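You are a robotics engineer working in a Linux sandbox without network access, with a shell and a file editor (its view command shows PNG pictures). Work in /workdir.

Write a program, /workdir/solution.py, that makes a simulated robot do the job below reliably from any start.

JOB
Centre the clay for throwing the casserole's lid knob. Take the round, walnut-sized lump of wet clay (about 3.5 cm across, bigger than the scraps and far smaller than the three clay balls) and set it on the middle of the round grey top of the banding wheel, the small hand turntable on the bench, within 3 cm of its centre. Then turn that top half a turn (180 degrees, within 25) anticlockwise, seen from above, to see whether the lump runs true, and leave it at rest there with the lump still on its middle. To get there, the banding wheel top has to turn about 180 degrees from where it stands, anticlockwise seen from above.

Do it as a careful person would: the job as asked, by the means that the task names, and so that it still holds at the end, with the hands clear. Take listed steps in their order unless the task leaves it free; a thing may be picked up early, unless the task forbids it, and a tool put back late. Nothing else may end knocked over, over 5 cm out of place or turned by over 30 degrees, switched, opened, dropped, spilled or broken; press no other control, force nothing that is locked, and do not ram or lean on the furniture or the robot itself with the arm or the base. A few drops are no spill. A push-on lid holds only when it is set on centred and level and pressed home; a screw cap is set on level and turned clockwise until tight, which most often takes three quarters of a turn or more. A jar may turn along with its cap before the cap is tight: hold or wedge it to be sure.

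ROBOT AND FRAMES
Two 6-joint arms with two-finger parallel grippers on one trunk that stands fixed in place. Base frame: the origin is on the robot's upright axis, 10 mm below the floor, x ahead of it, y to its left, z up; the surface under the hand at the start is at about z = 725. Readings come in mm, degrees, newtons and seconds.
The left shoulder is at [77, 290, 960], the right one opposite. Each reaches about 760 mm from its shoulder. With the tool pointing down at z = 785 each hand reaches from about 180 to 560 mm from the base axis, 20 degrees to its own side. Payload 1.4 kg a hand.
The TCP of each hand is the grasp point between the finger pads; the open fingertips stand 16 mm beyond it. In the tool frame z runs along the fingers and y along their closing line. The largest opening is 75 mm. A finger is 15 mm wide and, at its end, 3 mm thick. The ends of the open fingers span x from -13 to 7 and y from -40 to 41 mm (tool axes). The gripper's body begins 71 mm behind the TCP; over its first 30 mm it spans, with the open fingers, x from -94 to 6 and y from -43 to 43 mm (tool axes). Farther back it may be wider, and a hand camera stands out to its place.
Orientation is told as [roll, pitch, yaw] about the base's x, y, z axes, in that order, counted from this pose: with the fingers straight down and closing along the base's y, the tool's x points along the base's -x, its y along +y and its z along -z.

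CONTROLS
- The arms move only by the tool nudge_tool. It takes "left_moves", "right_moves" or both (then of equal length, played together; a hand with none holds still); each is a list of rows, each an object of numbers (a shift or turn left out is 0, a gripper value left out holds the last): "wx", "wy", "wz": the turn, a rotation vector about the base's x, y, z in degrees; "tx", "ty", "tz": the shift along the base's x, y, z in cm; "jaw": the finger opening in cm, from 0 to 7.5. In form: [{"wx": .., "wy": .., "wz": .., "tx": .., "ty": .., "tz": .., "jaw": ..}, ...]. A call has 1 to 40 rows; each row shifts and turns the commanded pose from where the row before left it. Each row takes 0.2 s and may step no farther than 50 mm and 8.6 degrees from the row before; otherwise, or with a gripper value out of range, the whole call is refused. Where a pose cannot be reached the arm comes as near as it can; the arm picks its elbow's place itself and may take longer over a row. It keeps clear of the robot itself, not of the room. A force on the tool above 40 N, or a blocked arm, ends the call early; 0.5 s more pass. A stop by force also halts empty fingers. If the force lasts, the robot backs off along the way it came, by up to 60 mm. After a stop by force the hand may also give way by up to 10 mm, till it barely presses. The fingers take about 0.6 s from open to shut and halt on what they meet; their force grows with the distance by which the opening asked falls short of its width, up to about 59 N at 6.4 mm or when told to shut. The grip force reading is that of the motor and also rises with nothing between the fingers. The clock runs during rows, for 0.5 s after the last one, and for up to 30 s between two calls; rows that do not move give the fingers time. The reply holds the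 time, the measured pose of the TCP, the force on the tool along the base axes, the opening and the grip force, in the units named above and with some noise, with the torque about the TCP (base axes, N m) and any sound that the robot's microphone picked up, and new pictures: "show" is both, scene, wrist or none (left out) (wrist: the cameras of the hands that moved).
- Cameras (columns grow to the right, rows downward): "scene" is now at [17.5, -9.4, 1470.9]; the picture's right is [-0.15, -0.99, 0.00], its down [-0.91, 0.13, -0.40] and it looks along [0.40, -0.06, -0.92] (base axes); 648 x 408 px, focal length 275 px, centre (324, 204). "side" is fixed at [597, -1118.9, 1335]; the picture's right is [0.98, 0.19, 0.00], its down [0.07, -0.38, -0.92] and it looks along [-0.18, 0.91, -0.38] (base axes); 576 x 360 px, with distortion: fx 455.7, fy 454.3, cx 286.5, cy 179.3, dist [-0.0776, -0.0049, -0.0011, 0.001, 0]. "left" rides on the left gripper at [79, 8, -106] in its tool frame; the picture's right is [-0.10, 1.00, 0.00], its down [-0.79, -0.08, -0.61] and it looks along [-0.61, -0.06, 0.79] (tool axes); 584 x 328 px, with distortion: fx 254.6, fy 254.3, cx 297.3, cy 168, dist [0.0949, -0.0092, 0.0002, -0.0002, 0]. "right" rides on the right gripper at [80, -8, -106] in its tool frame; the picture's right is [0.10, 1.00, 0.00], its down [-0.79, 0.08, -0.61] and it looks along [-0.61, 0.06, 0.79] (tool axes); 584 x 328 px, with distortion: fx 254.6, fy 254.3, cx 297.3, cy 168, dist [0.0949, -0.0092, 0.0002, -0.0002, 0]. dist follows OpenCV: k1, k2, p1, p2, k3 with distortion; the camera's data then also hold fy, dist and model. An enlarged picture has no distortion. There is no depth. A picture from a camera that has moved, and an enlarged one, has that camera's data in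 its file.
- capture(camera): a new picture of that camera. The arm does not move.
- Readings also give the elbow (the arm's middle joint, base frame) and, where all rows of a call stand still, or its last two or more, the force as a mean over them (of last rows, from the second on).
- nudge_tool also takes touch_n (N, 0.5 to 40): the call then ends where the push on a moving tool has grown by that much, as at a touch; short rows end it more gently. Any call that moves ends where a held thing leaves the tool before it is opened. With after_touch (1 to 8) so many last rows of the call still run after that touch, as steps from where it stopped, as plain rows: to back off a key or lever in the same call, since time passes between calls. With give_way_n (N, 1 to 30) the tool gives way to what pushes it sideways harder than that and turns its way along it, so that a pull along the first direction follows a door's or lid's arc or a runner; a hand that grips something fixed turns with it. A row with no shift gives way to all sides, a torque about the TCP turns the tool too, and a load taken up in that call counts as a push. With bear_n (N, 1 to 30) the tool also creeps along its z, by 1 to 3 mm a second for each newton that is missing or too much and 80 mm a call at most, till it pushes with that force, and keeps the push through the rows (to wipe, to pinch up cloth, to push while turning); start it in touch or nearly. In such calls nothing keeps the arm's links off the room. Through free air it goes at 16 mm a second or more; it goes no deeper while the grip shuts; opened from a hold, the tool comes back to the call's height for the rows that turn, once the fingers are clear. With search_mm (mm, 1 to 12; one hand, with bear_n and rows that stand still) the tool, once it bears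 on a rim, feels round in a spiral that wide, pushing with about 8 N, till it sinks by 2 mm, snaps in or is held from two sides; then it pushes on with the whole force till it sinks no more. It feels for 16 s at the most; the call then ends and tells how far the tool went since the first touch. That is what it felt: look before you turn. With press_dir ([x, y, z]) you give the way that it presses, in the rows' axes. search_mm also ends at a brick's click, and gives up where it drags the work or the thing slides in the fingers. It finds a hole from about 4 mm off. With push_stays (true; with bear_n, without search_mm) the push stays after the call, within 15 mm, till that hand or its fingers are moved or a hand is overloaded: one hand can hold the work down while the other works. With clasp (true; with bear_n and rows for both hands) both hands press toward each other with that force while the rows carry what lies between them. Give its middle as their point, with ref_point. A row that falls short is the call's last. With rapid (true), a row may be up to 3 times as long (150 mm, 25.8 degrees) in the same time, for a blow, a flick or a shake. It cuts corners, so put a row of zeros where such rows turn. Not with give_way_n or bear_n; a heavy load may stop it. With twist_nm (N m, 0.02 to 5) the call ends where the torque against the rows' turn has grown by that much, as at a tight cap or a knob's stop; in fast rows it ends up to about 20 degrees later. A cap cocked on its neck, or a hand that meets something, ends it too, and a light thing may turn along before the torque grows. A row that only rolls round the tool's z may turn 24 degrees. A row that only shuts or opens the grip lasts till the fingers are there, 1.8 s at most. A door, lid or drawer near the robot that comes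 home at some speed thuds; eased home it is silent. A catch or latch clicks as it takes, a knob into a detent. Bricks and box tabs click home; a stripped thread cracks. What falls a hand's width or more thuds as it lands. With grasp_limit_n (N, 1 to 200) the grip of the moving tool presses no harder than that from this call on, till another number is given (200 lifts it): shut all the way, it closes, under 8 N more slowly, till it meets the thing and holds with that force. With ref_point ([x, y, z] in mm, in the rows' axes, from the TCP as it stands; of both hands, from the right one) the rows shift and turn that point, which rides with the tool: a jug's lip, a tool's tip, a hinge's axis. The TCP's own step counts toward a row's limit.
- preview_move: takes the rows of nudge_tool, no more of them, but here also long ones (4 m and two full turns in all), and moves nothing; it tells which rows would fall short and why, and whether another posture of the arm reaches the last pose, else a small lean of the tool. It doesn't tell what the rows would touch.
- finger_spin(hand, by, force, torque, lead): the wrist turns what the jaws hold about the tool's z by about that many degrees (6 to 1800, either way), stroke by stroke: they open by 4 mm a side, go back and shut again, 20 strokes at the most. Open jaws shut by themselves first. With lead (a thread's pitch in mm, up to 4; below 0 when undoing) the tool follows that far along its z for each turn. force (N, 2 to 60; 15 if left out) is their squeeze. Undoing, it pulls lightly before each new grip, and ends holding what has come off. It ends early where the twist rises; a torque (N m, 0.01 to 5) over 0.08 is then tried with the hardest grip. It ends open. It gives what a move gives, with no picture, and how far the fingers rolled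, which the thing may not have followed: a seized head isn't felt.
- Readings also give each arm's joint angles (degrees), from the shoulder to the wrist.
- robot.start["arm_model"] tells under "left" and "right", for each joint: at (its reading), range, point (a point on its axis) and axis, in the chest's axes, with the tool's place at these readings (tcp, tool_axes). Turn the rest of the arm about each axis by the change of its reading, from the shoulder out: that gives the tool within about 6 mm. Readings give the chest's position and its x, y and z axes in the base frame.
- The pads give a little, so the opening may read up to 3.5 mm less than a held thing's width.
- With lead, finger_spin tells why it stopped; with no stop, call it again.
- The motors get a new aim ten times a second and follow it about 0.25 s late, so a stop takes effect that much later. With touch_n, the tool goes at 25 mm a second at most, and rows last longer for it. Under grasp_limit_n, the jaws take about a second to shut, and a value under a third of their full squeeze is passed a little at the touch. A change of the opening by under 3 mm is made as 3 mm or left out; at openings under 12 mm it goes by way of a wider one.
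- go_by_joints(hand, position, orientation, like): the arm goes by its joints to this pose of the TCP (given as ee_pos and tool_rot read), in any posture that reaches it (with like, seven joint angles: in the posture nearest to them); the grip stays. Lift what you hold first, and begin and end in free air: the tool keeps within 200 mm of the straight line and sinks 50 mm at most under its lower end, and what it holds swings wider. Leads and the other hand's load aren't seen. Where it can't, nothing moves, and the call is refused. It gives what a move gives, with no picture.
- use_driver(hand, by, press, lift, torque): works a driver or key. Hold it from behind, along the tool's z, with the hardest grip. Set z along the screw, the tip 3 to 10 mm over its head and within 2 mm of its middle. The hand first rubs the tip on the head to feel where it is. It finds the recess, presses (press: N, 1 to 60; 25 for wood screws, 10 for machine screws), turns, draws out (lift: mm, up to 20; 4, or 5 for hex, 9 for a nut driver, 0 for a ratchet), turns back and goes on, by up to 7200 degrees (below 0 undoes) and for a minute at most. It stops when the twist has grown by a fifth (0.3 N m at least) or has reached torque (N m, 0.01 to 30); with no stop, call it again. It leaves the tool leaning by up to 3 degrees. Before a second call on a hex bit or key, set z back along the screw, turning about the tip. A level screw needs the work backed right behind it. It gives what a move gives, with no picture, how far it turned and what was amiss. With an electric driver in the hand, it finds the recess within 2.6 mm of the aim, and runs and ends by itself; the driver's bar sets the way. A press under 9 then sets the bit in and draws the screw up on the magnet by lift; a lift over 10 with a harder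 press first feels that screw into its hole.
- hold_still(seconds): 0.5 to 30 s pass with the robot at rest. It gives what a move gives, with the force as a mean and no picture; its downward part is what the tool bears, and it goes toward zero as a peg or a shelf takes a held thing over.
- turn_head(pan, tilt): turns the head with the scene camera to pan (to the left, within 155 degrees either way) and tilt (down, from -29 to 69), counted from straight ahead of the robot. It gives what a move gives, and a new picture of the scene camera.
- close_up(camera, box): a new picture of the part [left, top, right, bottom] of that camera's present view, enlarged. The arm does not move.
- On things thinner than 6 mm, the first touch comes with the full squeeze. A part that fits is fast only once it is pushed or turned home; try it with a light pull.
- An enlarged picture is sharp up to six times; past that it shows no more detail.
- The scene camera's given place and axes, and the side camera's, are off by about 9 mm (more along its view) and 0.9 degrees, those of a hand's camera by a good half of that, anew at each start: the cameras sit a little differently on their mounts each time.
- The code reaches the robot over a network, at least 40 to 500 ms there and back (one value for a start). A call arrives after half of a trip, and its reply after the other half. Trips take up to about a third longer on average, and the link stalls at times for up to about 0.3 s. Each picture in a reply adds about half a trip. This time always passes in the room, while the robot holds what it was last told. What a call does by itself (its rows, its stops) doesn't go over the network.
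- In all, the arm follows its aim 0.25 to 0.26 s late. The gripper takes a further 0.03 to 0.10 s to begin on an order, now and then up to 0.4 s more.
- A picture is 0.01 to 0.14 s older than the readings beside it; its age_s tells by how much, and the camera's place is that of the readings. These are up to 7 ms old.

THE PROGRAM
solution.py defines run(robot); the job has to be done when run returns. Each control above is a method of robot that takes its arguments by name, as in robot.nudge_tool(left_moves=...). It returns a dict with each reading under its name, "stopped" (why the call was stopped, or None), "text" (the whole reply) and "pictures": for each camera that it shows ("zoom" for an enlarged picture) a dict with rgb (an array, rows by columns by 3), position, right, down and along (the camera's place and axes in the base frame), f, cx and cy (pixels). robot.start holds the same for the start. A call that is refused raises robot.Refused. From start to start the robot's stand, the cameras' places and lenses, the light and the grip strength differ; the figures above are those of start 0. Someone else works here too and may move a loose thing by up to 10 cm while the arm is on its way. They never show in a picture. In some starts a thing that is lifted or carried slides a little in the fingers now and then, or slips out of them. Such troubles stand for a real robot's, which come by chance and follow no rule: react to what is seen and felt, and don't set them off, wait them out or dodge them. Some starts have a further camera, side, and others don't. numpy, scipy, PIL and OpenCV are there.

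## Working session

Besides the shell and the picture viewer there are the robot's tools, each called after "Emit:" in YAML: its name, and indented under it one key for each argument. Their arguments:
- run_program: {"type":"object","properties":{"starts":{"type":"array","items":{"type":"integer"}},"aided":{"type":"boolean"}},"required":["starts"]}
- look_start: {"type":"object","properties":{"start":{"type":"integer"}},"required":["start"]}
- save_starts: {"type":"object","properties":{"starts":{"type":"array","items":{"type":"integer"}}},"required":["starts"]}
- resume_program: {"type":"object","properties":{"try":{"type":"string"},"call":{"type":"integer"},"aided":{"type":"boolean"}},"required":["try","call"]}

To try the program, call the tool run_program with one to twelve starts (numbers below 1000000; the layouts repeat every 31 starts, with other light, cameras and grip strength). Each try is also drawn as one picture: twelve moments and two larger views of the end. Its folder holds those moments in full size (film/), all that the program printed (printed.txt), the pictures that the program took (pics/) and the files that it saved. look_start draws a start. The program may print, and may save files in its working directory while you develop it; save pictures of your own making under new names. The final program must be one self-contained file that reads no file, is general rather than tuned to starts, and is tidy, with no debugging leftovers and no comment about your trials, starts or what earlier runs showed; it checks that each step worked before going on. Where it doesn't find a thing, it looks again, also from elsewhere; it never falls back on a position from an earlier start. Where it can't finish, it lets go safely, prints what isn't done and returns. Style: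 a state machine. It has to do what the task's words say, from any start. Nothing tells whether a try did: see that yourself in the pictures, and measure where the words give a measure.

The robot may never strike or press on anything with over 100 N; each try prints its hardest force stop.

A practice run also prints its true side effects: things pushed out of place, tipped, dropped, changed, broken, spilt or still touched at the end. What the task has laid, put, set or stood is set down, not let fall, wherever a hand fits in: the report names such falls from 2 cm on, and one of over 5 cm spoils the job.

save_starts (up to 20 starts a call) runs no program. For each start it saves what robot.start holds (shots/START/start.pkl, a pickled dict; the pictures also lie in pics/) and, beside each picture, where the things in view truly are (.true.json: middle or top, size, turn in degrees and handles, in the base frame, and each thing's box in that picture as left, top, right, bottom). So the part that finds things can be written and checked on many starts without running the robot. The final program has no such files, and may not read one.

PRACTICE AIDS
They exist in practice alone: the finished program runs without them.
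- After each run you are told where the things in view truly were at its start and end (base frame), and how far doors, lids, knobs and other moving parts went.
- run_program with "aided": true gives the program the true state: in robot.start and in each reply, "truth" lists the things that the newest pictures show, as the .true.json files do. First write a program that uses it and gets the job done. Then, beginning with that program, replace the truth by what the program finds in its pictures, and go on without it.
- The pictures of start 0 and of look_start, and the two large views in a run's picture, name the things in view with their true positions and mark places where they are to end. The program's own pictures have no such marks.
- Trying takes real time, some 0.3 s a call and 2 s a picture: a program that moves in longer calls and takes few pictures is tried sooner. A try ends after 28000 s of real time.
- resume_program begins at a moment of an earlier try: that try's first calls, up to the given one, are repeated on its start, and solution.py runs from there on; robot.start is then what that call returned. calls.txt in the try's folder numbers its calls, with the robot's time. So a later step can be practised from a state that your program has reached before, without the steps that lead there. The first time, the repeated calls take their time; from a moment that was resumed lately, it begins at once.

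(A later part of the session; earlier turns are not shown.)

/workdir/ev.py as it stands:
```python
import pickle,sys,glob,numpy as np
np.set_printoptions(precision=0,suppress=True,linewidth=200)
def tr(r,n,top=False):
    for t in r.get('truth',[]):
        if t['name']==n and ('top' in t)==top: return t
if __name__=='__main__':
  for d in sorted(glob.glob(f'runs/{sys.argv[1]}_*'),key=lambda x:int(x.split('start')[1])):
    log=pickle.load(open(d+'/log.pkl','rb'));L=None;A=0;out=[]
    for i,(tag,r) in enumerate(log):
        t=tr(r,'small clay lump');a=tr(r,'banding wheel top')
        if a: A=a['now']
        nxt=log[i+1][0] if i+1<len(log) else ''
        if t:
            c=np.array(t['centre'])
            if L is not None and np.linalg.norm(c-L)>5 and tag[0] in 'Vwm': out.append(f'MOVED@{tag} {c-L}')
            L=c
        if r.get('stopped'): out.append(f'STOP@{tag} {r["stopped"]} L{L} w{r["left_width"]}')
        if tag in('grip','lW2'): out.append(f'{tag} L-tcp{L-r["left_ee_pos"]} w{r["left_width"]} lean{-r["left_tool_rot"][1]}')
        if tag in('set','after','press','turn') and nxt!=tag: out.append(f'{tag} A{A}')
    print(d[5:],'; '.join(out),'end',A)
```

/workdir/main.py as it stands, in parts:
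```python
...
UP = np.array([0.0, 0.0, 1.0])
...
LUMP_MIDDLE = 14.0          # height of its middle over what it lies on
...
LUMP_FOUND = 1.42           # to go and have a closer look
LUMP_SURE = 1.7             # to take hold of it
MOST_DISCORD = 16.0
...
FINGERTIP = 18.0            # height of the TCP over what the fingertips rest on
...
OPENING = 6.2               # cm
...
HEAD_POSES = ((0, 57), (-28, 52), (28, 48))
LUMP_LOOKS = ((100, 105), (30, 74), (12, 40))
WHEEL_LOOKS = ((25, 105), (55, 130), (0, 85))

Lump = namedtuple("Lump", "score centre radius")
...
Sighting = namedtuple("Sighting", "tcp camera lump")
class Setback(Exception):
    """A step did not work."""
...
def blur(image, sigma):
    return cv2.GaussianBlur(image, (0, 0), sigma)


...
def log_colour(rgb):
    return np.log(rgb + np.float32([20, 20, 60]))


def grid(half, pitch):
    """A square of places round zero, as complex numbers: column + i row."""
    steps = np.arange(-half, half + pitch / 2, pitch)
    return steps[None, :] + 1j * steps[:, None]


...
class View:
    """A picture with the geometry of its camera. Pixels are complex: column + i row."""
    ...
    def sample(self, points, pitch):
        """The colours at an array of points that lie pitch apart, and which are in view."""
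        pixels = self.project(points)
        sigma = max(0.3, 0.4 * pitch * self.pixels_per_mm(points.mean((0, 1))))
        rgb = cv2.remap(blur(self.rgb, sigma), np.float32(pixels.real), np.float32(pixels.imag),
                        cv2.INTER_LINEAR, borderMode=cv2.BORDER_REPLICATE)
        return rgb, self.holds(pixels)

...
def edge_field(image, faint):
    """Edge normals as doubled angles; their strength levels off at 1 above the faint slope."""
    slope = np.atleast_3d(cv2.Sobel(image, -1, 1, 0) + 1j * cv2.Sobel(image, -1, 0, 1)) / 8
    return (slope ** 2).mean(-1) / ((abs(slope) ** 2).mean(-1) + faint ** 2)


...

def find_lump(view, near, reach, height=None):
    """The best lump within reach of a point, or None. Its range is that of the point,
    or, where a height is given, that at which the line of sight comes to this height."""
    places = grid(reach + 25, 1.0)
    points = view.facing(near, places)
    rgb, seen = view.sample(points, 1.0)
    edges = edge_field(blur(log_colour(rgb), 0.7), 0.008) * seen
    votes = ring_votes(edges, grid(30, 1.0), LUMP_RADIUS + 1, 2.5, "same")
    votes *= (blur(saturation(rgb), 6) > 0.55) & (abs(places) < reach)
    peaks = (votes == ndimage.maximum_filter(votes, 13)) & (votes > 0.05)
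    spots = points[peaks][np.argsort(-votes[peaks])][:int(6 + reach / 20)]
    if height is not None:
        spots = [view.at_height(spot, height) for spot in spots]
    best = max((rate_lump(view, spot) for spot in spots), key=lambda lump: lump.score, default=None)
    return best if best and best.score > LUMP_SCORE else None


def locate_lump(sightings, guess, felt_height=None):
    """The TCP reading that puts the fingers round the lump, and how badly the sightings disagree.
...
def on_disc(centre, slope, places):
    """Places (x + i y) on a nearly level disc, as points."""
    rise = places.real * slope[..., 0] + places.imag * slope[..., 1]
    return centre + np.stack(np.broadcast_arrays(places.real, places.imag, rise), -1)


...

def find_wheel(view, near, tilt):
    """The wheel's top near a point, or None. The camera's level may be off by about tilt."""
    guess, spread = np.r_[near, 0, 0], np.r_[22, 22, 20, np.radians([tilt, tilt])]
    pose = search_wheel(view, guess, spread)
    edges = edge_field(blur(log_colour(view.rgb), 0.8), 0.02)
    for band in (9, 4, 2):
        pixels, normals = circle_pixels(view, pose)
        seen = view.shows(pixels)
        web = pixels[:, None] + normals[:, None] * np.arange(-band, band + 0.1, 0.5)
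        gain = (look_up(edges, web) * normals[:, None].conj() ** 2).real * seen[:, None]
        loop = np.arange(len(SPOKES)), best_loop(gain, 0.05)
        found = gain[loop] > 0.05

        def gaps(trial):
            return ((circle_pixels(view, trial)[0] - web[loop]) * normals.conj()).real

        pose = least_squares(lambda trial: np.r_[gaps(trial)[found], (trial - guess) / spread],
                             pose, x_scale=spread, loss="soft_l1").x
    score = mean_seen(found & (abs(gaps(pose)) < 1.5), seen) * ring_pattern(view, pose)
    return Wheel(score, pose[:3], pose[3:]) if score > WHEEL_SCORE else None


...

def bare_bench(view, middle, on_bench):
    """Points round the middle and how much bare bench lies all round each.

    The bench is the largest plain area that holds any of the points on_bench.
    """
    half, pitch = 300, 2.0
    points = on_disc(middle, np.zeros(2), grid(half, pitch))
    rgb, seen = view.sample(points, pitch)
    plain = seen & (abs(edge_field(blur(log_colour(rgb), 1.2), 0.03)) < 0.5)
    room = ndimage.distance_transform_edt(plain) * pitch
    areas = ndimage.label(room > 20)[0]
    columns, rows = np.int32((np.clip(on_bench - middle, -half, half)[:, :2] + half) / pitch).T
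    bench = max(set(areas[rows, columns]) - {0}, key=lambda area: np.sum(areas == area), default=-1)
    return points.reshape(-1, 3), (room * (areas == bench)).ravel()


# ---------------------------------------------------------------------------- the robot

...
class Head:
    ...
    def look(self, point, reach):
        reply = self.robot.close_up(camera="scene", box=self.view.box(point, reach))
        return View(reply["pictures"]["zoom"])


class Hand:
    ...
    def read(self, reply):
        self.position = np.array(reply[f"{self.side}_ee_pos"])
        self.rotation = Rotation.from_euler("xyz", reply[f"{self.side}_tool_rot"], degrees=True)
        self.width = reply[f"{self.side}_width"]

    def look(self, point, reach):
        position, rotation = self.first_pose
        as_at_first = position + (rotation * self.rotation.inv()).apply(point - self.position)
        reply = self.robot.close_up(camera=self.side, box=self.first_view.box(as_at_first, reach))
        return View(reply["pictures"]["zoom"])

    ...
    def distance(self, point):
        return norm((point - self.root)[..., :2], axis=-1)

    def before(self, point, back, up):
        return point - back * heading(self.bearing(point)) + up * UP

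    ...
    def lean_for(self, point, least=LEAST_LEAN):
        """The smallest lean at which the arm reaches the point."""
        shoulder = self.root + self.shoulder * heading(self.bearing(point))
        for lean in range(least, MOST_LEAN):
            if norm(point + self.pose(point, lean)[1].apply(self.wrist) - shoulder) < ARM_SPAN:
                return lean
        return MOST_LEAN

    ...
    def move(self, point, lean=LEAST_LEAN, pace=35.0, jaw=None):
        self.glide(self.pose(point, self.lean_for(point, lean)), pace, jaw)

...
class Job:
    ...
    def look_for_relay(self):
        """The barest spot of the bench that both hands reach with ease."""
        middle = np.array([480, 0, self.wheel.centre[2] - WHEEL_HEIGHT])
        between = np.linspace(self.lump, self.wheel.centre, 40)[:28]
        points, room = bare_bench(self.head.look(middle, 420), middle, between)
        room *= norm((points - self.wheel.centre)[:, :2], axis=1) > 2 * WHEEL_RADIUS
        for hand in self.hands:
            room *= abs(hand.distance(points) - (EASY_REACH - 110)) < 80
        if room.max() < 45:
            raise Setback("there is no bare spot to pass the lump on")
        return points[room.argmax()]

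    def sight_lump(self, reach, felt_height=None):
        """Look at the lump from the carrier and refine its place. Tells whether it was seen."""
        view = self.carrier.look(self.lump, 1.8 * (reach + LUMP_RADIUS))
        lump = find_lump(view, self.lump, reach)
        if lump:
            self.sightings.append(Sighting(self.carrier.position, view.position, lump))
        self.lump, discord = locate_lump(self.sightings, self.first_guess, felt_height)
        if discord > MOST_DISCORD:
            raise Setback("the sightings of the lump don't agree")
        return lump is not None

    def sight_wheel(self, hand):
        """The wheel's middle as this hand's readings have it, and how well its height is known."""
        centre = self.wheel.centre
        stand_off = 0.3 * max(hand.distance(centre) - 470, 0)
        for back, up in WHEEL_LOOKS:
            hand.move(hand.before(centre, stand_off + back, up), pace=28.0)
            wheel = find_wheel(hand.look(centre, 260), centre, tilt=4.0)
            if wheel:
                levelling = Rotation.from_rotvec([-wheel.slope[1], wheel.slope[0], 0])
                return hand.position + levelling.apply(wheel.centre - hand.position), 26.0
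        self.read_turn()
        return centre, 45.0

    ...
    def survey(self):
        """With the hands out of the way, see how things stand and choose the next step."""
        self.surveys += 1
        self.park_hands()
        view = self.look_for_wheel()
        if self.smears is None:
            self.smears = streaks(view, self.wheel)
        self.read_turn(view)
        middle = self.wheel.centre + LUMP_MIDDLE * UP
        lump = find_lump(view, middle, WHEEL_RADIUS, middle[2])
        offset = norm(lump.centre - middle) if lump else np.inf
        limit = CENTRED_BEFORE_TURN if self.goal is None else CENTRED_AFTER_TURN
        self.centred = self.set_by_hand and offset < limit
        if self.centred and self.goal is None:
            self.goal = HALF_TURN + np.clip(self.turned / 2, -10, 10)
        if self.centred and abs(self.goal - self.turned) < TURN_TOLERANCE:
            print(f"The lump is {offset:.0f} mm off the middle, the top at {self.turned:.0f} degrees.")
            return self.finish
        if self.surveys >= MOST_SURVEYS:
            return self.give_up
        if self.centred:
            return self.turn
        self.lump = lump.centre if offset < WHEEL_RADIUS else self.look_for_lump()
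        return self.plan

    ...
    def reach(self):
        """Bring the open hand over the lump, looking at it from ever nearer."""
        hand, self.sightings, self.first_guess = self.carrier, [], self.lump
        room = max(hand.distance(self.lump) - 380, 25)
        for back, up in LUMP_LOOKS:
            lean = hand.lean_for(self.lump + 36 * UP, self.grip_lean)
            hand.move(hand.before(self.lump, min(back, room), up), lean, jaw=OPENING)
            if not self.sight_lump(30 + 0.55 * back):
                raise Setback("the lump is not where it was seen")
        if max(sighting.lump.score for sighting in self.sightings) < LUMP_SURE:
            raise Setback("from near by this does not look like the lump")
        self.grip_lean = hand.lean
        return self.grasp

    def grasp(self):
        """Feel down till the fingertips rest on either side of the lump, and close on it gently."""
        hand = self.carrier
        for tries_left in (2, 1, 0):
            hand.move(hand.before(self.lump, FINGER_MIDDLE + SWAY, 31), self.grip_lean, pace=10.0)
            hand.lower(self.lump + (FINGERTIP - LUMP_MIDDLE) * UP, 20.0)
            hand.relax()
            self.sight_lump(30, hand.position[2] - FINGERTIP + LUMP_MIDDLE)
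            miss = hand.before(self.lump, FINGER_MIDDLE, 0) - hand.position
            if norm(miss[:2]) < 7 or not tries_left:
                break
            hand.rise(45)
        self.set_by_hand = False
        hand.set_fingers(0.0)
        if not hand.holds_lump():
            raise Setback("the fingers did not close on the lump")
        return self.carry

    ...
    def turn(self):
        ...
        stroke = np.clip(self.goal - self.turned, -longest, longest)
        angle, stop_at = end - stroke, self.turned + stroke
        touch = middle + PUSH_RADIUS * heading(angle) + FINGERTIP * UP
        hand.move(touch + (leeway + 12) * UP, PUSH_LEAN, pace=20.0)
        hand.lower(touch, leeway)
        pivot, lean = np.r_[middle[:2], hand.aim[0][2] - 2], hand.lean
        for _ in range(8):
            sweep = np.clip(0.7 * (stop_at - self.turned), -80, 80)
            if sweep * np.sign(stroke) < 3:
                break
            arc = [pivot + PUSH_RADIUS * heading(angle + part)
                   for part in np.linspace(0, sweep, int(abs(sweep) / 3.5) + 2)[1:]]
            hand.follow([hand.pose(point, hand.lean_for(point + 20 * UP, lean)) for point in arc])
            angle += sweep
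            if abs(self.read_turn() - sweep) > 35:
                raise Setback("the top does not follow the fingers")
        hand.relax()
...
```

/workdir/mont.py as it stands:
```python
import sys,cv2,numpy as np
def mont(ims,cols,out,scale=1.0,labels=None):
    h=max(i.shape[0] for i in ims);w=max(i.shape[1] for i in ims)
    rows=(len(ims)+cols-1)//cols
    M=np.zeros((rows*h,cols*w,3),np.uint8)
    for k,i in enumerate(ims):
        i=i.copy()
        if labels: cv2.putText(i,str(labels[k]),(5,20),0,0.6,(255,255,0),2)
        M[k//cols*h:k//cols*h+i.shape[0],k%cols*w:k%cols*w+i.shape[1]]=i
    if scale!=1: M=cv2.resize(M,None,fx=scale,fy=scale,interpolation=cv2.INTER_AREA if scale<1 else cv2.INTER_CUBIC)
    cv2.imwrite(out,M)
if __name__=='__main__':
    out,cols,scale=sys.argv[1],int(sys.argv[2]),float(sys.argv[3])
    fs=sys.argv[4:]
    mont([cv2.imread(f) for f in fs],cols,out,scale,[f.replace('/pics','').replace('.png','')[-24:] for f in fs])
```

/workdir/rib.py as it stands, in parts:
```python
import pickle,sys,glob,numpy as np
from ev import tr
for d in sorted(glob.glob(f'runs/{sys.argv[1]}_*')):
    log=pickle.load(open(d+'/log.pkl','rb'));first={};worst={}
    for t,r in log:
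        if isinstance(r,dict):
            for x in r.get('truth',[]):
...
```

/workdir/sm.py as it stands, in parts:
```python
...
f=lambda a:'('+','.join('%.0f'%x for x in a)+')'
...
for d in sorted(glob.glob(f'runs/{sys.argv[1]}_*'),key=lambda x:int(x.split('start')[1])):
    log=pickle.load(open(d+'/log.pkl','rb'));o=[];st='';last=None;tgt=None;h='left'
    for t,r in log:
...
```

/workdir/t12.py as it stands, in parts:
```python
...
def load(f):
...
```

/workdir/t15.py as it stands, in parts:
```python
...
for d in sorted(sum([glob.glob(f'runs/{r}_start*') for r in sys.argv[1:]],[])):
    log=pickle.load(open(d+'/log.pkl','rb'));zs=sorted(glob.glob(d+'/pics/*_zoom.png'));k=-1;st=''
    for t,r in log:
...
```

Emit:
run_program:
  starts: [0,19,17,1,2,3,4]
  aided: true

```text
start 0: the program ran to its end; ended at 243 s after 236 calls; force stops 0; side effects: none; picture: runs/019_start0/film.png
truly, at the start (base frame, mm): small clay lump middle [655.0, 177.0, 739.0]; banding wheel top [404.0, -193.0, 806.0], turned 169.0 degrees; banding wheel top middle [404.0, -193.0, 797.0], turned to -0.0 degrees (shut 0.0, open 360.0); banding wheel middle [404.0, -193.0, 750.0], turned 169.0 degrees; muddy round sponge middle [540.0, 223.0, 736.0]; middle-sized clay ball middle [580.0, -5.0, 756.0]; wet clay dab middle [508.0, 294.0, 738.0]; pointed wooden rib middle [599.0, 158.0, 728.0], turned -91.0 degrees; top bench drawer middle [412.0, -126.0, 584.0], slid to 0.0 (shut 0.0, open 360.0)
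truly, at the end (base frame, mm): small clay lump middle [400.0, -200.0, 819.0]; banding wheel top [404.0, -193.0, 806.0], turned -24.0 degrees; banding wheel top middle [404.0, -193.0, 797.0], turned to 167.3 degrees (shut 0.0, open 360.0); dry clay scrap middle [318.0, -542.0, 730.0], turned -91.0 degrees; dry clay scrap middle [268.0, -541.0, 727.0], turned -91.0 degrees; plaster block middle [327.0, -643.0, 742.0], turned -91.0 degrees; kitchen scale tare button middle [516.0, -576.0, 744.0], slid to -0.0 (shut 0.0, open 2.0); wet clay dab middle [508.0, 294.0, 738.0]; kitchen scale middle [599.0, -516.0, 734.0], turned -87.0 degrees; muddy loop tool middle [333.0, -816.0, 732.0], turned -91.0 degrees; banding wheel middle [404.0, -193.0, 750.0], turned 169.0 degrees; dry clay crumb middle [540.0, 481.0, 652.0], turned -71.0 degrees; dry clay crumb middle [541.0, 512.0, 647.0], turned -91.0 degrees; muddy round sponge middle [540.0, 223.0, 736.0]; dry clay crumb middle [554.0, 395.0, 646.0], turned -81.0 degrees
truly, parts that move: banding wheel top turns from 0 (shut) to 360 (open) degrees: -0 at the start, -49.7 to 167.5 on the way, 167.3 at the end; top bench drawer slides from 0 (shut) to 360 (open) mm: 0 at the start, 0 to 0 on the way, 0 at the end; kitchen scale tare button slides from 0 (shut) to 2 (open) mm: -0 at the start, -0 to -0 on the way, -0 at the end
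FAULT off-near
Setback in grasp: the sightings of the lump don't agree
The lump is 8 mm off the middle, the top at 167 degrees.
Done.

start 19: the program ran to its end; ended at 239 s after 206 calls; force stops 0; side effects: none; picture: runs/019_start19/film.png
truly, at the start (base frame, mm): small clay lump middle [650.0, 124.0, 731.0]; banding wheel top [366.0, -221.0, 798.0], turned 164.0 degrees; banding wheel top middle [366.0, -221.0, 790.0], turned to -0.0 degrees (shut 0.0, open 360.0); banding wheel middle [366.0, -221.0, 742.0], turned 164.0 degrees; muddy round sponge middle [539.0, 180.0, 729.0]; wet clay dab middle [514.0, 254.0, 730.0]; middle-sized clay ball middle [559.0, -51.0, 748.0]; pointed wooden rib middle [592.0, 110.0, 720.0], turned -96.0 degrees
truly, at the end (base frame, mm): small clay lump middle [368.0, -224.0, 812.0]; banding wheel top [366.0, -221.0, 798.0], turned -16.0 degrees; banding wheel top middle [366.0, -221.0, 790.0], turned to 180.7 degrees (shut 0.0, open 360.0); kitchen scale tare button middle [442.0, -613.0, 736.0], slid to -0.0 (shut 0.0, open 2.0); plaster block middle [248.0, -662.0, 734.0], turned -96.0 degrees; kitchen scale middle [530.0, -561.0, 726.0], turned -92.0 degrees; banding wheel middle [366.0, -221.0, 742.0], turned 164.0 degrees; wet clay dab middle [514.0, 254.0, 730.0]; muddy loop tool middle [238.0, -835.0, 724.0], turned -96.0 degrees
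truly, parts that move: banding wheel top turns from 0 (shut) to 360 (open) degrees: -0 at the start, -23.7 to 180.7 on the way, 180.7 at the end; kitchen scale tare button slides from 0 (shut) to 2 (open) mm: -0 at the start, -0 to -0 on the way, -0 at the end
FAULT off-side
The lump is 2 mm off the middle, the top at 181 degrees.
Done.

start 17: the program ran to its end; ended at 210 s after 164 calls; force stops 0; side effects: none; picture: runs/019_start17/film.png
truly, at the start (base frame, mm): small clay lump middle [643.0, 300.0, 734.0]; banding wheel top [436.0, -96.0, 802.0], turned 175.0 degrees; banding wheel top middle [436.0, -96.0, 793.0], turned to -0.0 degrees (shut 0.0, open 360.0); banding wheel middle [436.0, -96.0, 746.0], turned 175.0 degrees; muddy round sponge middle [524.0, 333.0, 732.0]; middle-sized clay ball middle [590.0, 110.0, 752.0]; wet clay dab middle [485.0, 399.0, 733.0]; pointed wooden rib middle [590.0, 275.0, 724.0], turned -85.0 degrees; top bench drawer middle [436.0, -29.0, 580.0], slid to 0.0 (shut 0.0, open 360.0); small clay ball middle [709.0, 96.0, 749.0]; dry clay scrap middle [690.0, 342.0, 727.0], turned 15.0 degrees; square wooden rib middle [662.0, 393.0, 723.0], turned -85.0 degrees
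truly, at the end (base frame, mm): small clay lump middle [433.0, -93.0, 815.0]; banding wheel top [436.0, -96.0, 802.0], turned -7.0 degrees; banding wheel top middle [436.0, -96.0, 793.0], turned to 177.7 degrees (shut 0.0, open 360.0); dry clay scrap middle [340.0, -456.0, 723.0], turned -85.0 degrees; dry clay scrap middle [390.0, -452.0, 726.0], turned -85.0 degrees; plaster block middle [410.0, -552.0, 738.0], turned -85.0 degrees; wet clay dab middle [485.0, 399.0, 733.0]; muddy loop tool middle [436.0, -723.0, 728.0], turned -85.0 degrees; kitchen scale tare button middle [590.0, -464.0, 740.0], slid to -0.0 (shut 0.0, open 2.0); muddy round sponge middle [524.0, 333.0, 732.0]; dry clay crumb middle [496.0, 589.0, 648.0], turned -65.0 degrees; dry clay crumb middle [519.0, 505.0, 642.0], turned -75.0 degrees; dry clay crumb middle [493.0, 620.0, 643.0], turned -85.0 degrees
truly, parts that move: banding wheel top turns from 0 (shut) to 360 (open) degrees: -0 at the start, -0.9 to 177.7 on the way, 177.7 at the end; top bench drawer slides from 0 (shut) to 360 (open) mm: 0 at the start, 0 to 0 on the way, 0 at the end; kitchen scale tare button slides from 0 (shut) to 2 (open) mm: -0 at the start, -0 to -0 on the way, -0 at the end
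FAULT off-far
The lump is 6 mm off the middle, the top at 178 degrees.
Done.

start 1: the program ran to its end; ended at 210 s after 172 calls; force stops 0; side effects: none; picture: runs/019_start1/film.png
truly, at the start (base frame, mm): small clay lump middle [601.0, 271.0, 729.0]; banding wheel top [398.0, -127.0, 797.0], turned 176.0 degrees; banding wheel top middle [398.0, -127.0, 788.0], turned to -0.0 degrees (shut 0.0, open 360.0); banding wheel middle [398.0, -127.0, 741.0], turned 176.0 degrees; muddy round sponge middle [481.0, 302.0, 727.0]; wet clay dab middle [441.0, 368.0, 729.0]; pointed wooden rib middle [548.0, 245.0, 719.0], turned -84.0 degrees; middle-sized clay ball middle [549.0, 80.0, 747.0]; top bench drawer middle [397.0, -60.0, 575.0], slid to 0.0 (shut 0.0, open 360.0); square wooden rib middle [618.0, 364.0, 718.0], turned -84.0 degrees; dry clay scrap middle [646.0, 313.0, 722.0], turned 15.0 degrees; dry clay scrap middle [659.0, 298.0, 720.0], turned -60.0 degrees
truly, at the end (base frame, mm): small clay lump middle [398.0, -124.0, 810.0]; banding wheel top [398.0, -127.0, 797.0], turned -15.0 degrees; banding wheel top middle [398.0, -127.0, 788.0], turned to 168.7 degrees (shut 0.0, open 360.0); dry clay scrap middle [306.0, -489.0, 718.0], turned -84.0 degrees; dry clay scrap middle [355.0, -484.0, 721.0], turned -84.0 degrees; plaster block middle [377.0, -584.0, 733.0], turned -84.0 degrees; wet clay dab middle [441.0, 368.0, 729.0]; kitchen scale tare button middle [555.0, -494.0, 735.0], slid to -0.0 (shut 0.0, open 2.0); muddy round sponge middle [481.0, 302.0, 727.0]; muddy loop tool middle [404.0, -754.0, 723.0], turned -84.0 degrees; dry clay crumb middle [450.0, 558.0, 643.0], turned -64.0 degrees; wet clay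 casserole middle [587.0, 647.0, 764.0]; dry clay crumb middle [446.0, 589.0, 638.0], turned -84.0 degrees; dry clay crumb middle [474.0, 474.0, 637.0], turned -74.0 degrees; dry clay crumb middle [515.0, 482.0, 637.0], turned -14.0 degrees; kitchen scale middle [630.0, -424.0, 725.0], turned -80.0 degrees
truly, parts that move: banding wheel top turns from 0 (shut) to 360 (open) degrees: -0 at the start, -16.7 to 168.7 on the way, 168.7 at the end; top bench drawer slides from 0 (shut) to 360 (open) mm: 0 at the start, 0 to 0 on the way, 0 at the end; kitchen scale tare button slides from 0 (shut) to 2 (open) mm: -0 at the start, -0 to -0 on the way, -0 at the end
FAULT drop-bench
Setback in carry: the lump has slipped out
The lump is 5 mm off the middle, the top at 169 degrees.
Done.

start 2: the program ran to its end; ended at 172 s after 165 calls; force stops 0; side effects: none; picture: runs/019_start2/film.png
truly, at the start (base frame, mm): small clay lump middle [657.0, 264.0, 736.0]; banding wheel top [423.0, -117.0, 803.0], turned 171.0 degrees; banding wheel top middle [423.0, -117.0, 795.0], turned to -0.0 degrees (shut 0.0, open 360.0); banding wheel middle [423.0, -117.0, 747.0], turned 171.0 degrees; muddy round sponge middle [540.0, 304.0, 734.0]; middle-sized clay ball middle [590.0, 78.0, 753.0]; wet clay dab middle [505.0, 373.0, 735.0]; pointed wooden rib middle [602.0, 242.0, 725.0], turned -88.0 degrees; small clay ball middle [708.0, 55.0, 750.0]; dry clay scrap middle [706.0, 302.0, 729.0], turned 11.0 degrees; square wooden rib middle [682.0, 355.0, 725.0], turned -89.0 degrees
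truly, at the end (base frame, mm): small clay lump middle [416.0, -126.0, 817.0]; banding wheel top [423.0, -117.0, 803.0], turned -16.0 degrees; banding wheel top middle [423.0, -117.0, 795.0], turned to 172.7 degrees (shut 0.0, open 360.0); dry clay scrap middle [352.0, -469.0, 728.0], turned -89.0 degrees; plaster block middle [365.0, -570.0, 739.0], turned -89.0 degrees; wet clay dab middle [505.0, 373.0, 735.0]; kitchen scale tare button middle [550.0, -495.0, 742.0], slid to -0.0 (shut 0.0, open 2.0); muddy loop tool middle [379.0, -743.0, 730.0], turned -89.0 degrees; muddy round sponge middle [540.0, 304.0, 734.0]; kitchen scale middle [631.0, -432.0, 731.0], turned -85.0 degrees; dry clay crumb middle [529.0, 562.0, 650.0], turned -69.0 degrees; dry clay crumb middle [547.0, 477.0, 644.0], turned -79.0 degrees; dry clay crumb middle [528.0, 593.0, 644.0], turned -89.0 degrees
truly, parts that move: banding wheel top turns from 0 (shut) to 360 (open) degrees: -0 at the start, -11.6 to 172.7 on the way, 172.7 at the end; kitchen scale tare button slides from 0 (shut) to 2 (open) mm: -0 at the start, -0 to -0 on the way, -0 at the end; top bench drawer slides from 0 (shut) to 360 (open) mm: 0 at the start, 0 to 0 on the way, 0 at the end; middle bench drawer slides from 0 (shut) to 360 (open) mm: 0 at the start, 0 to 0 on the way, 0 at the end
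FAULT drop-wheel
Setback in carry: the lump has slipped out
The lump is 13 mm off the middle, the top at 172 degrees.
Done.

start 3: the program ran to its end; ended at 136 s after 122 calls; force stops 0; side effects: none; picture: runs/019_start3/film.png
truly, at the start (base frame, mm): small clay lump middle [684.0, 176.0, 738.0]; banding wheel top [432.0, -193.0, 805.0], turned 169.0 degrees; banding wheel top middle [432.0, -193.0, 797.0], turned to -0.0 degrees (shut 0.0, open 360.0); banding wheel middle [432.0, -193.0, 749.0], turned 169.0 degrees; muddy round sponge middle [569.0, 222.0, 736.0]; wet clay dab middle [538.0, 293.0, 737.0]; middle-sized clay ball middle [608.0, -6.0, 755.0]; pointed wooden rib middle [628.0, 157.0, 727.0], turned -91.0 degrees; top bench drawer middle [439.0, -126.0, 584.0], slid to 0.0 (shut 0.0, open 360.0)
truly, at the end (base frame, mm): small clay lump middle [430.0, -189.0, 819.0]; banding wheel top [432.0, -193.0, 805.0], turned -13.0 degrees; banding wheel top middle [432.0, -193.0, 797.0], turned to 178.7 degrees (shut 0.0, open 360.0); dry clay scrap middle [343.0, -541.0, 730.0], turned -91.0 degrees; dry clay scrap middle [293.0, -540.0, 726.0], turned -91.0 degrees; plaster block middle [352.0, -642.0, 741.0], turned -91.0 degrees; kitchen scale tare button middle [541.0, -576.0, 743.0], slid to -0.0 (shut 0.0, open 2.0); wet clay dab middle [538.0, 293.0, 737.0]; banding wheel middle [432.0, -193.0, 749.0], turned 169.0 degrees; kitchen scale middle [624.0, -517.0, 733.0], turned -87.0 degrees; muddy loop tool middle [357.0, -815.0, 732.0], turned -91.0 degrees; dry clay crumb middle [571.0, 481.0, 652.0], turned -71.0 degrees; dry clay crumb middle [572.0, 511.0, 646.0], turned -91.0 degrees
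truly, parts that move: banding wheel top turns from 0 (shut) to 360 (open) degrees: -0 at the start, -0 to 178.7 on the way, 178.7 at the end; top bench drawer slides from 0 (shut) to 360 (open) mm: 0 at the start, 0 to 0 on the way, 0 at the end; kitchen scale tare button slides from 0 (shut) to 2 (open) mm: -0 at the start, -0 to -0 on the way, -0 at the end; middle bench drawer slides from 0 (shut) to 360 (open) mm: 0 at the start, 0 to 0 on the way, 0 at the end
FAULT moved
Setback in reach: the lump is not where it was seen
The lump is 7 mm off the middle, the top at 179 degrees.
Done.

start 4: the program ran to its end; ended at 184 s after 176 calls; force stops 0; side effects: none; picture: runs/019_start4/film.png
truly, at the start (base frame, mm): small clay lump middle [599.0, 278.0, 730.0]; banding wheel top [395.0, -120.0, 798.0], turned 176.0 degrees; banding wheel top middle [395.0, -120.0, 789.0], turned to -0.0 degrees (shut 0.0, open 360.0); banding wheel middle [395.0, -120.0, 742.0], turned 176.0 degrees; middle-sized clay ball middle [547.0, 87.0, 748.0]; muddy round sponge middle [479.0, 309.0, 728.0]; wet clay dab middle [439.0, 376.0, 730.0]; pointed wooden rib middle [546.0, 252.0, 720.0], turned -84.0 degrees
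truly, at the end (base frame, mm): small clay lump middle [387.0, -112.0, 811.0]; banding wheel top [395.0, -120.0, 798.0], turned -10.0 degrees; banding wheel top middle [395.0, -120.0, 789.0], turned to 174.4 degrees (shut 0.0, open 360.0); dry clay scrap middle [301.0, -481.0, 719.0], turned -84.0 degrees; dry clay scrap middle [351.0, -476.0, 722.0], turned -84.0 degrees; plaster block middle [373.0, -576.0, 734.0], turned -84.0 degrees; wet clay dab middle [439.0, 376.0, 730.0]; kitchen scale tare button middle [551.0, -487.0, 736.0], slid to -0.0 (shut 0.0, open 2.0); muddy round sponge middle [479.0, 309.0, 728.0]; muddy loop tool middle [399.0, -747.0, 724.0], turned -84.0 degrees; dry clay crumb middle [449.0, 566.0, 644.0], turned -64.0 degrees; dry clay crumb middle [473.0, 482.0, 638.0], turned -74.0 degrees; dry clay crumb middle [446.0, 596.0, 639.0], turned -84.0 degrees; wet clay casserole middle [586.0, 654.0, 765.0]; dry clay crumb middle [514.0, 489.0, 638.0], turned -14.0 degrees; kitchen scale middle [627.0, -418.0, 726.0], turned -80.0 degrees
truly, parts that move: banding wheel top turns from 0 (shut) to 360 (open) degrees: -0 at the start, -7.8 to 174.4 on the way, 174.4 at the end; kitchen scale tare button slides from 0 (shut) to 2 (open) mm: -0 at the start, -0 to -0 on the way, -0 at the end; top bench drawer slides from 0 (shut) to 360 (open) mm: 0 at the start, 0 to 0 on the way, 0 at the end
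FAULT drop-mid
Setback in carry: the lump has slipped out
The lump is 11 mm off the middle, the top at 175 degrees.
Done.
```

```bash
cd /workdir && python sm.py 019; python rib.py 019; python - <<'E'
from main import *
import json,glob,pickle
d='runs/018_start461';log=pickle.load(open(d+'/log.pkl','rb'));f=sorted(glob.glob(d+'/pics/*_zoom.png'))[8]
W=[r for t,r in log if t=='find_wheel' and r][0][1];L=[r for t,r in log if t=='find_lump' and r][0][1]
p=json.load(open(f[:-3]+'json'));p['rgb']=cv2.imread(f)[...,::-1];v=View(p);m=np.array([480,0,W[2]-81])
P=on_disc(m,np.zeros(2),grid(300,2.));rgb,seen=v.sample(P,2.)
room=ndimage.distance_transform_edt(seen&(abs(edge_field(blur(log_colour(rgb),1.2),0.03))<0.5))*2
A=ndimage.label(room>20)[0];c,r=np.int32((np.clip(np.linspace(L,W,40)[:28]-m,-300,300)[:,:2]+300)/2).T
print(room[r,c].round(),A[r,c],np.bincount(A.ravel()))
E
```

```text
start0 |SURV W0.62 L1.77 L1.76 |REAC L1.82 L1.99 L2.24 |GRAS lrest(-7,2,-8)ln34 L1.80 miss(7,-3,-1)c1 w33 |CARR W0.39 |SET_ lrest(6,3,-0)ln34 |SURV W0.56 4° L2.35 |REAC L2.26 L2.11 L2.45 |GRAS rrest(-0,3,0)ln24 L2.43 miss(-0,2,-2)c4 rrest(6,5,-3)ln25 L2.20 miss(-12,-4,2)c14 rrest(2,5,-6)ln24 L2.02 miss(10,7,-3)c27 |RECO |SURV W0.57 334° L2.29 |REAC L2.34 L2.15 L2.33 |GRAS rrest(2,3,-2)ln25 L2.08 miss(6,3,-2)c5 w30 |CARR W0.49 |SET_ rrest(10,-2,-6)ln24 |SURV W0.58 315° L2.31 |TURN W0.52 53° 128° 155° 164° 167° rrest(137,-88,-1)ln13 |SURV W0.61 167° L2.34 |FINI
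start1 |SURV W0.64 L1.82 |REAC L1.93 L1.87 L2.26 |GRAS lrest(-9,2,1)ln22 L2.16 miss(-1,-2,-8)c3 lrest(-6,1,-3)ln23 L1.72 miss(10,-3,-6)c3 w33 |CARR W0.60 |RECO |SURV W0.63 0° L2.15 |REAC L2.05 L2.22 L2.22 |GRAS lrest(-11,6,5)ln22 L2.30 miss(7,-6,-7)c3 w33 |CARR W0.57 |SET_ lrest(2,3,-0)ln24 |SURV W0.66 343° L2.35 |TURN W0.52 74° 132° 157° 166° 169° rrest(165,-18,1)ln11 |SURV W0.66 169° L2.53 |FINI
start2 |SURV W0.56 L1.71 |REAC L1.49 L1.78 L1.90 |GRAS lrest(-8,-2,-4)ln30 L1.66 miss(11,4,-4)c3 w33 |CARR W0.48 |RECO |SURV W0.57 0° L1.42 L2.17 |REAC L2.36 L2.43 L2.51 |GRAS rrest(-6,-1,-4)ln23 L2.36 miss(5,1,-4)c1 w33 |CARR W0.51 |SET_ rrest(9,3,0)ln24 |SURV W0.48 348° L2.31 |TURN W0.46 80° 138° 159° 168° 172° rrest(169,-16,2)ln13 |SURV W0.54 172° L2.21 |FINI
start3 |SURV W0.61 L1.83 L1.70 |REAC L- |RECO |SURV W0.63 0° L1.78 L1.56 |REAC L1.79 L1.90 L2.15 |GRAS lrest(-8,1,-4)ln41 L1.83 miss(8,-1,-9)c4 w33 |CARR W0.39 |SET_ lrest(7,-1,11)ln42 |SURV W0.57 0° L2.33 |TURN W0.43 83° 140° 165° 173° 178° rrest(170,11,0)ln13 |SURV W0.63 179° L2.43 |FINI
start4 |SURV W0.54 L1.77 |REAC L1.52 L1.98 L2.24 |GRAS lrest(-7,4,-5)ln22 L2.02 miss(7,-4,-5)c3 w33 |CARR W0.50 |RECO |SURV W0.57 0° L2.16 L2.14 |REAC L1.84 L1.90 L2.11 |GRAS lrest(-9,1,-5)ln22 L1.71 miss(16,-2,-4)c4 lrest(-9,1,-1)ln22 L1.81 miss(12,-2,-4)c4 w33 |CARR W0.47 |SET_ lrest(6,1,-2)ln23 |SURV W0.57 352° L2.25 |TURN W0.37 74° 136° 162° 170° 174° rrest(171,2,1)ln13 |SURV W0.61 175° L2.07 |FINI
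start17 |SURV W0.61 L1.82 |REAC L1.32 L1.81 L2.08 |GRAS lrest(-7,4,-1)ln27 L2.02 miss(3,-3,-7)c3 w33 |CARR W0.29 |SET_ lrest(5,3,7)ln28 |SURV W0.58 0° L2.17 |REAC L2.09 L2.16 L2.28 |GRAS rrest(-11,2,-0)ln22 L2.25 miss(10,-1,-5)c2 w32 |CARR W0.44 |SET_ rrest(3,1,4)ln23 |SURV W0.58 359° L2.27 |TURN W0.55 79° 141° 164° 174° 177° rrest(172,12,0)ln14 |SURV W0.63 178° L2.34 |FINI
start19 |SURV W0.58 L1.51 L1.67 |REAC L1.39 L1.67 L1.83 |GRAS lrest(-11,-2,-5)ln33 L1.65 miss(6,4,4)c5 w33 |CARR W0.44 |SET_ lrest(4,2,-0)ln34 |SURV W0.45 0° L2.34 |REAC L2.19 L2.28 L2.34 |GRAS rrest(-5,-2,5)ln23 L1.94 miss(9,-3,-4)c7 w30 |CARR W0.45 |SET_ rrest(14,1,6)ln24 |SURV W0.43 5° L2.13 |REAC L2.11 L2.41 L2.43 |GRAS rrest(-7,1,6)ln23 L2.31 miss(1,-1,-6)c1 w30 |CARR W0.38 |SET_ rrest(4,1,6)ln23 |SURV W0.57 6° L2.26 |TURN W0.48 101° 149° 171° 177° 181° rrest(158,1,6)ln10 |SURV W0.54 181° L2.24 |FINI
start0 {}
start1 {}
start17 {}
start19 {}
start2 {}
start3 {}
start4 {}
[ 0.  0.  2.  0.  8. 12. 18. 20.  9.  6. 17. 13.  4.  0.  0.  0.  0.  0.
  0.  0.  6. 13.  8.  0.  6. 11.  4.  6.] [ 0  0  0  0  0  0  0 10  0  0  0  0  0  0  0  0  0  0  0  0  0  0  0  0
  0  0  0  0] [59826  2176     3 20199  4231    63  1442    18     2     1  2167   197
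   253    23]
```

```bash
cd /workdir && python sm.py 012 | grep -o 'start[0-9]*\|REAC L[0-9.]* L[0-9.]* L[0-9.]*' | tr '\n' ' '; echo; for r in 006 007; do python sm.py $r 2>/dev/null| grep -o '^start[0-9]*\|REAC L[0-9.]* L[0-9.]* L[0-9.]*' | tr '\n' ' ' | cut -c1-700; echo; done; python mont.py v/a.png 3 0.75 $(for n in 17 19 2; do ls runs/019_start$n/pics/*zoom.png | sed -n 9,11p; done)
```

```text
start12 REAC L1.58 L1.80 L2.17 start23 REAC L1.66 L1.98 L2.11 start24 REAC L1.83 L1.78 L1.97 start25 REAC L1.85 L2.10 L2.05 start26 REAC L1.77 L1.90 L1.87 start27 REAC L1.92 L1.91 L1.95 REAC L1.78 L1.87 L2.05 REAC L2.01 L1.86 L1.88 REAC L2.07 L1.91 L2.03 REAC L2.10 L2.05 L1.91 REAC L2.17 L2.08 L1.99 REAC L2.21 L2.18 L2.20 REAC L2.33 L2.17 L2.16 start28 REAC L1.71 L1.91 L2.18 start29 REAC L1.78 L2.02 L2.21 start30 REAC L1.58 L1.76 L2.06 start31 REAC L1.81 L2.00 L2.03 start32 REAC L1.57 L1.74 L2.04 start33 REAC L1.74 L1.86 L1.88 
start0 REAC L2.32 L2.31 L2.31 REAC L1.84 L1.50 L1.47 REAC L2.08 L1.55 L1.47 REAC L2.14 L2.06 L2.25 REAC L2.01 L2.11 L2.39 REAC L2.01 L2.06 L2.09 start5 REAC L2.13 L2.12 L2.09 REAC L2.05 L2.12 L2.14 REAC L2.10 L2.13 L2.12 REAC L1.93 L2.12 L1.99 REAC L2.04 L2.12 L2.04 REAC L2.07 L2.39 L2.45 REAC L2.11 L2.49 L2.43 REAC L2.16 L2.39 L2.58 REAC L2.25 L2.33 L2.34 start12 REAC L1.67 L1.86 L2.09 REAC L2.18 L2.39 L2.47 REAC L2.22 L2.47 L2.47 REAC L2.25 L2.38 L2.46 REAC L2.23 L2.42 L2.41 REAC L2.22 L2.47 L2.51 REAC L2.21 L2.52 L2.52 REAC L2.12 L2.37 L2.50 REAC L2.19 L2.51 L2.60 REAC L2.10 L2.37 L2.46 REAC L2.11 L2.42 L2.49 REAC L1.97 L2.44 L2.44 REAC L2.18 L2.36 L2.44 start17 

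start0 REAC L1.81 L1.99 L2.28 start1 REAC L1.87 L1.97 L2.24 start5 REAC L1.77 L1.88 L2.25 start11 REAC L1.85 L1.94 L2.02 start12 REAC L1.72 L1.75 L2.15 start20 REAC L1.73 L1.89 L2.07 
```

View /workdir/v/a.png

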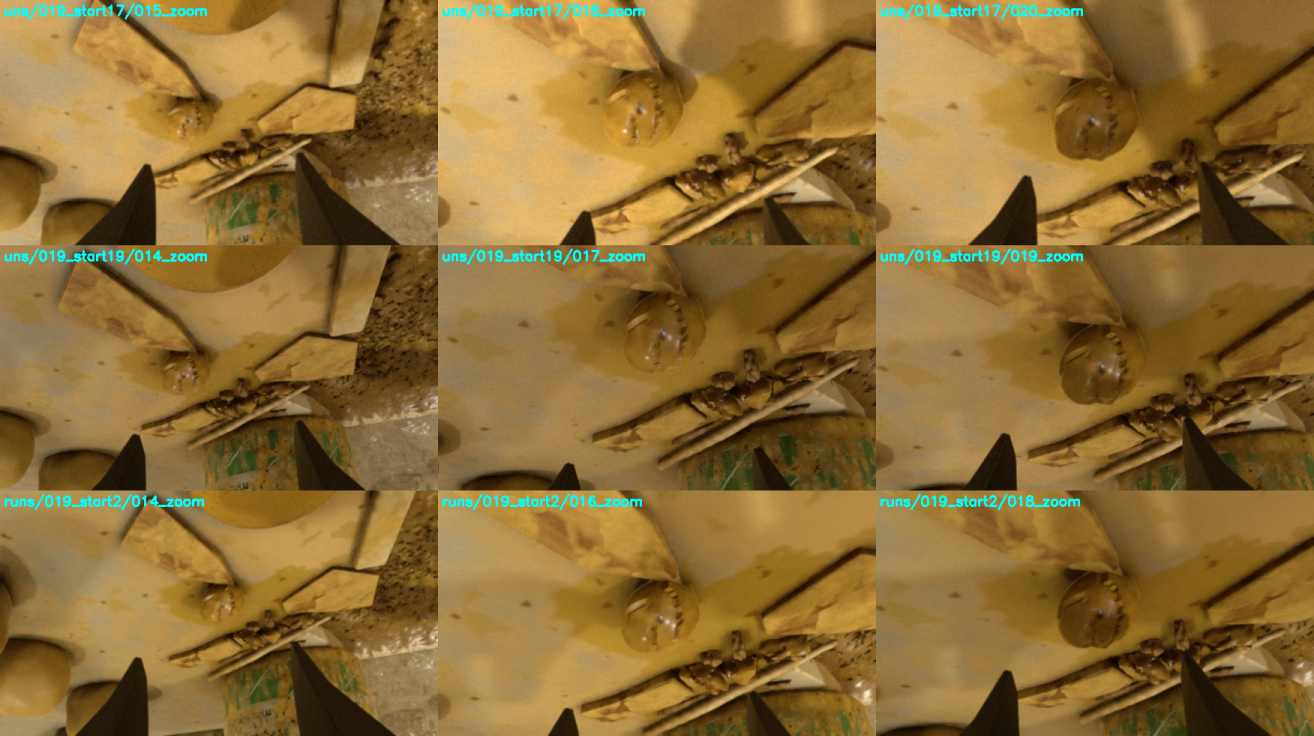

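```bash
cd /workdir && python - <<'E'
s=open('main.py').read()
def rep(a,b):
    global s
    assert s.count(a)==1,a
    s=s.replace(a,b)
a=s.index('    def sight_lump');b=s.index('    def sight_wheel')
s=s[:a]+'''    def sight_lump(self, felt_height=None):
        """Look at the lump from the carrier and refine its place. Tells whether it was seen."""
        reach = 36 if self.sightings else 85
        for span in (55 + 0.7 * reach, 35 + 2 * reach):
            view = self.carrier.look(self.lump, span)
            lump = find_lump(view, self.lump, reach)
            if lump:
                self.sightings.append(Sighting(self.carrier.position, view.position, lump))
                break
        self.lump, discord = locate_lump(self.sightings, self.first_guess, felt_height)
        if discord > MOST_DISCORD:
            raise Setback("the sightings of the lump don't agree")
        return lump is not None

    def sight_lump_from(self, back, up):
        hand = self.carrier
        back = min(back, max(hand.distance(self.lump) - 380, 25))
        lean = hand.lean_for(self.lump + 36 * UP, self.grip_lean)
        hand.move(hand.before(self.lump, back, up), lean, jaw=OPENING)
        return self.sight_lump()

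'''+s[b:]
rep('''        hand, self.sightings, self.first_guess = self.carrier, [], self.lump
        room = max(hand.distance(self.lump) - 380, 25)
        for back, up in LUMP_LOOKS:
            lean = hand.lean_for(self.lump + 36 * UP, self.grip_lean)
            hand.move(hand.before(self.lump, min(back, room), up), lean, jaw=OPENING)
            if not self.sight_lump(30 + 0.55 * back):
                raise Setback("the lump is not where it was seen")
''','''        self.sightings, self.first_guess = [], self.lump
        for viewpoints in zip(LUMP_LOOKS, SPARE_LUMP_LOOKS):
            if not any(self.sight_lump_from(*viewpoint) for viewpoint in viewpoints):
                raise Setback("the lump is not where it was seen")
''')
rep("self.grip_lean = hand.lean\n","self.grip_lean = self.carrier.lean\n")
rep("self.sight_lump(30, hand.position[2] - FINGERTIP + LUMP_MIDDLE)","self.sight_lump(felt_height=hand.position[2] - FINGERTIP + LUMP_MIDDLE)")
rep("LUMP_LOOKS = ((100, 105), (30, 74), (12, 40))\n","LUMP_LOOKS = ((100, 105), (30, 74), (12, 40))\nSPARE_LUMP_LOOKS = ((45, 110), (10, 68), (25, 46))\n")
rep("LUMP_SURE = 1.7 ","LUMP_SURE = 1.6 ")
rep("if sweep * np.sign(stroke) < 3:","if sweep * np.sign(stroke) < 2.5:")
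rep("np.clip(self.turned / 2, -10, 10)","np.clip(self.turned / 2, -5, 8)")
a=s.index('def bare_bench');b=s.index('# ---------------------------------------------------------------------------- the robot')
s=s[:a]+'''def bare_bench(view, middle, on_bench):
    """Points round the middle and how much bare bench lies all round each.

    The bench is the largest plain area that comes near any of the points on_bench.
    """
    pitch = 2.0
    points = on_disc(middle, np.zeros(2), grid(300, pitch))
    rgb, seen = view.sample(points, pitch)
    plain = seen & (abs(edge_field(blur(log_colour(rgb), 1.2), 0.03)) < 0.5)
    room = ndimage.distance_transform_edt(plain) * pitch
    areas = ndimage.label(room > 20)[0]
    near = np.any([norm((points - point)[..., :2], axis=-1) < 70 for point in on_bench], 0)
    bench = max(set(areas[near]) - {0}, key=lambda area: np.sum(areas == area), default=-1)
    return points.reshape(-1, 3), (room * (areas == bench)).ravel()


'''+s[b:]
rep("between = np.linspace(self.lump, self.wheel.centre, 40)[:28]","between = np.linspace(self.lump, self.wheel.centre, 10)[1:7]")
open('main.py','w').write(s)
E
sed -i 's/np.linspace(L,W,40)\[:28\]/np.linspace(L,W,10)[1:7]/' t15.py; python t15.py 013 018; cat main.py dbg.py > solution.py
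```

```text
runs/013_start27 [460. -96. 708.] 118.06777714516353
runs/013_start58 [ 438. -126.  722.] 96.1041102138717
runs/013_start89 [460. -82. 724.] 118.06777714516353
runs/018_start120 [ 434. -130.  715.] 95.77055915050303
runs/018_start182 [ 454. -110.  708.] 99.29753269845128
runs/018_start306 [470. -50. 738.] 101.39033484509261
runs/018_start461 [472. -58. 721.] 99.9599919967984
runs/018_start461 [472. -58. 720.] 100.0
```

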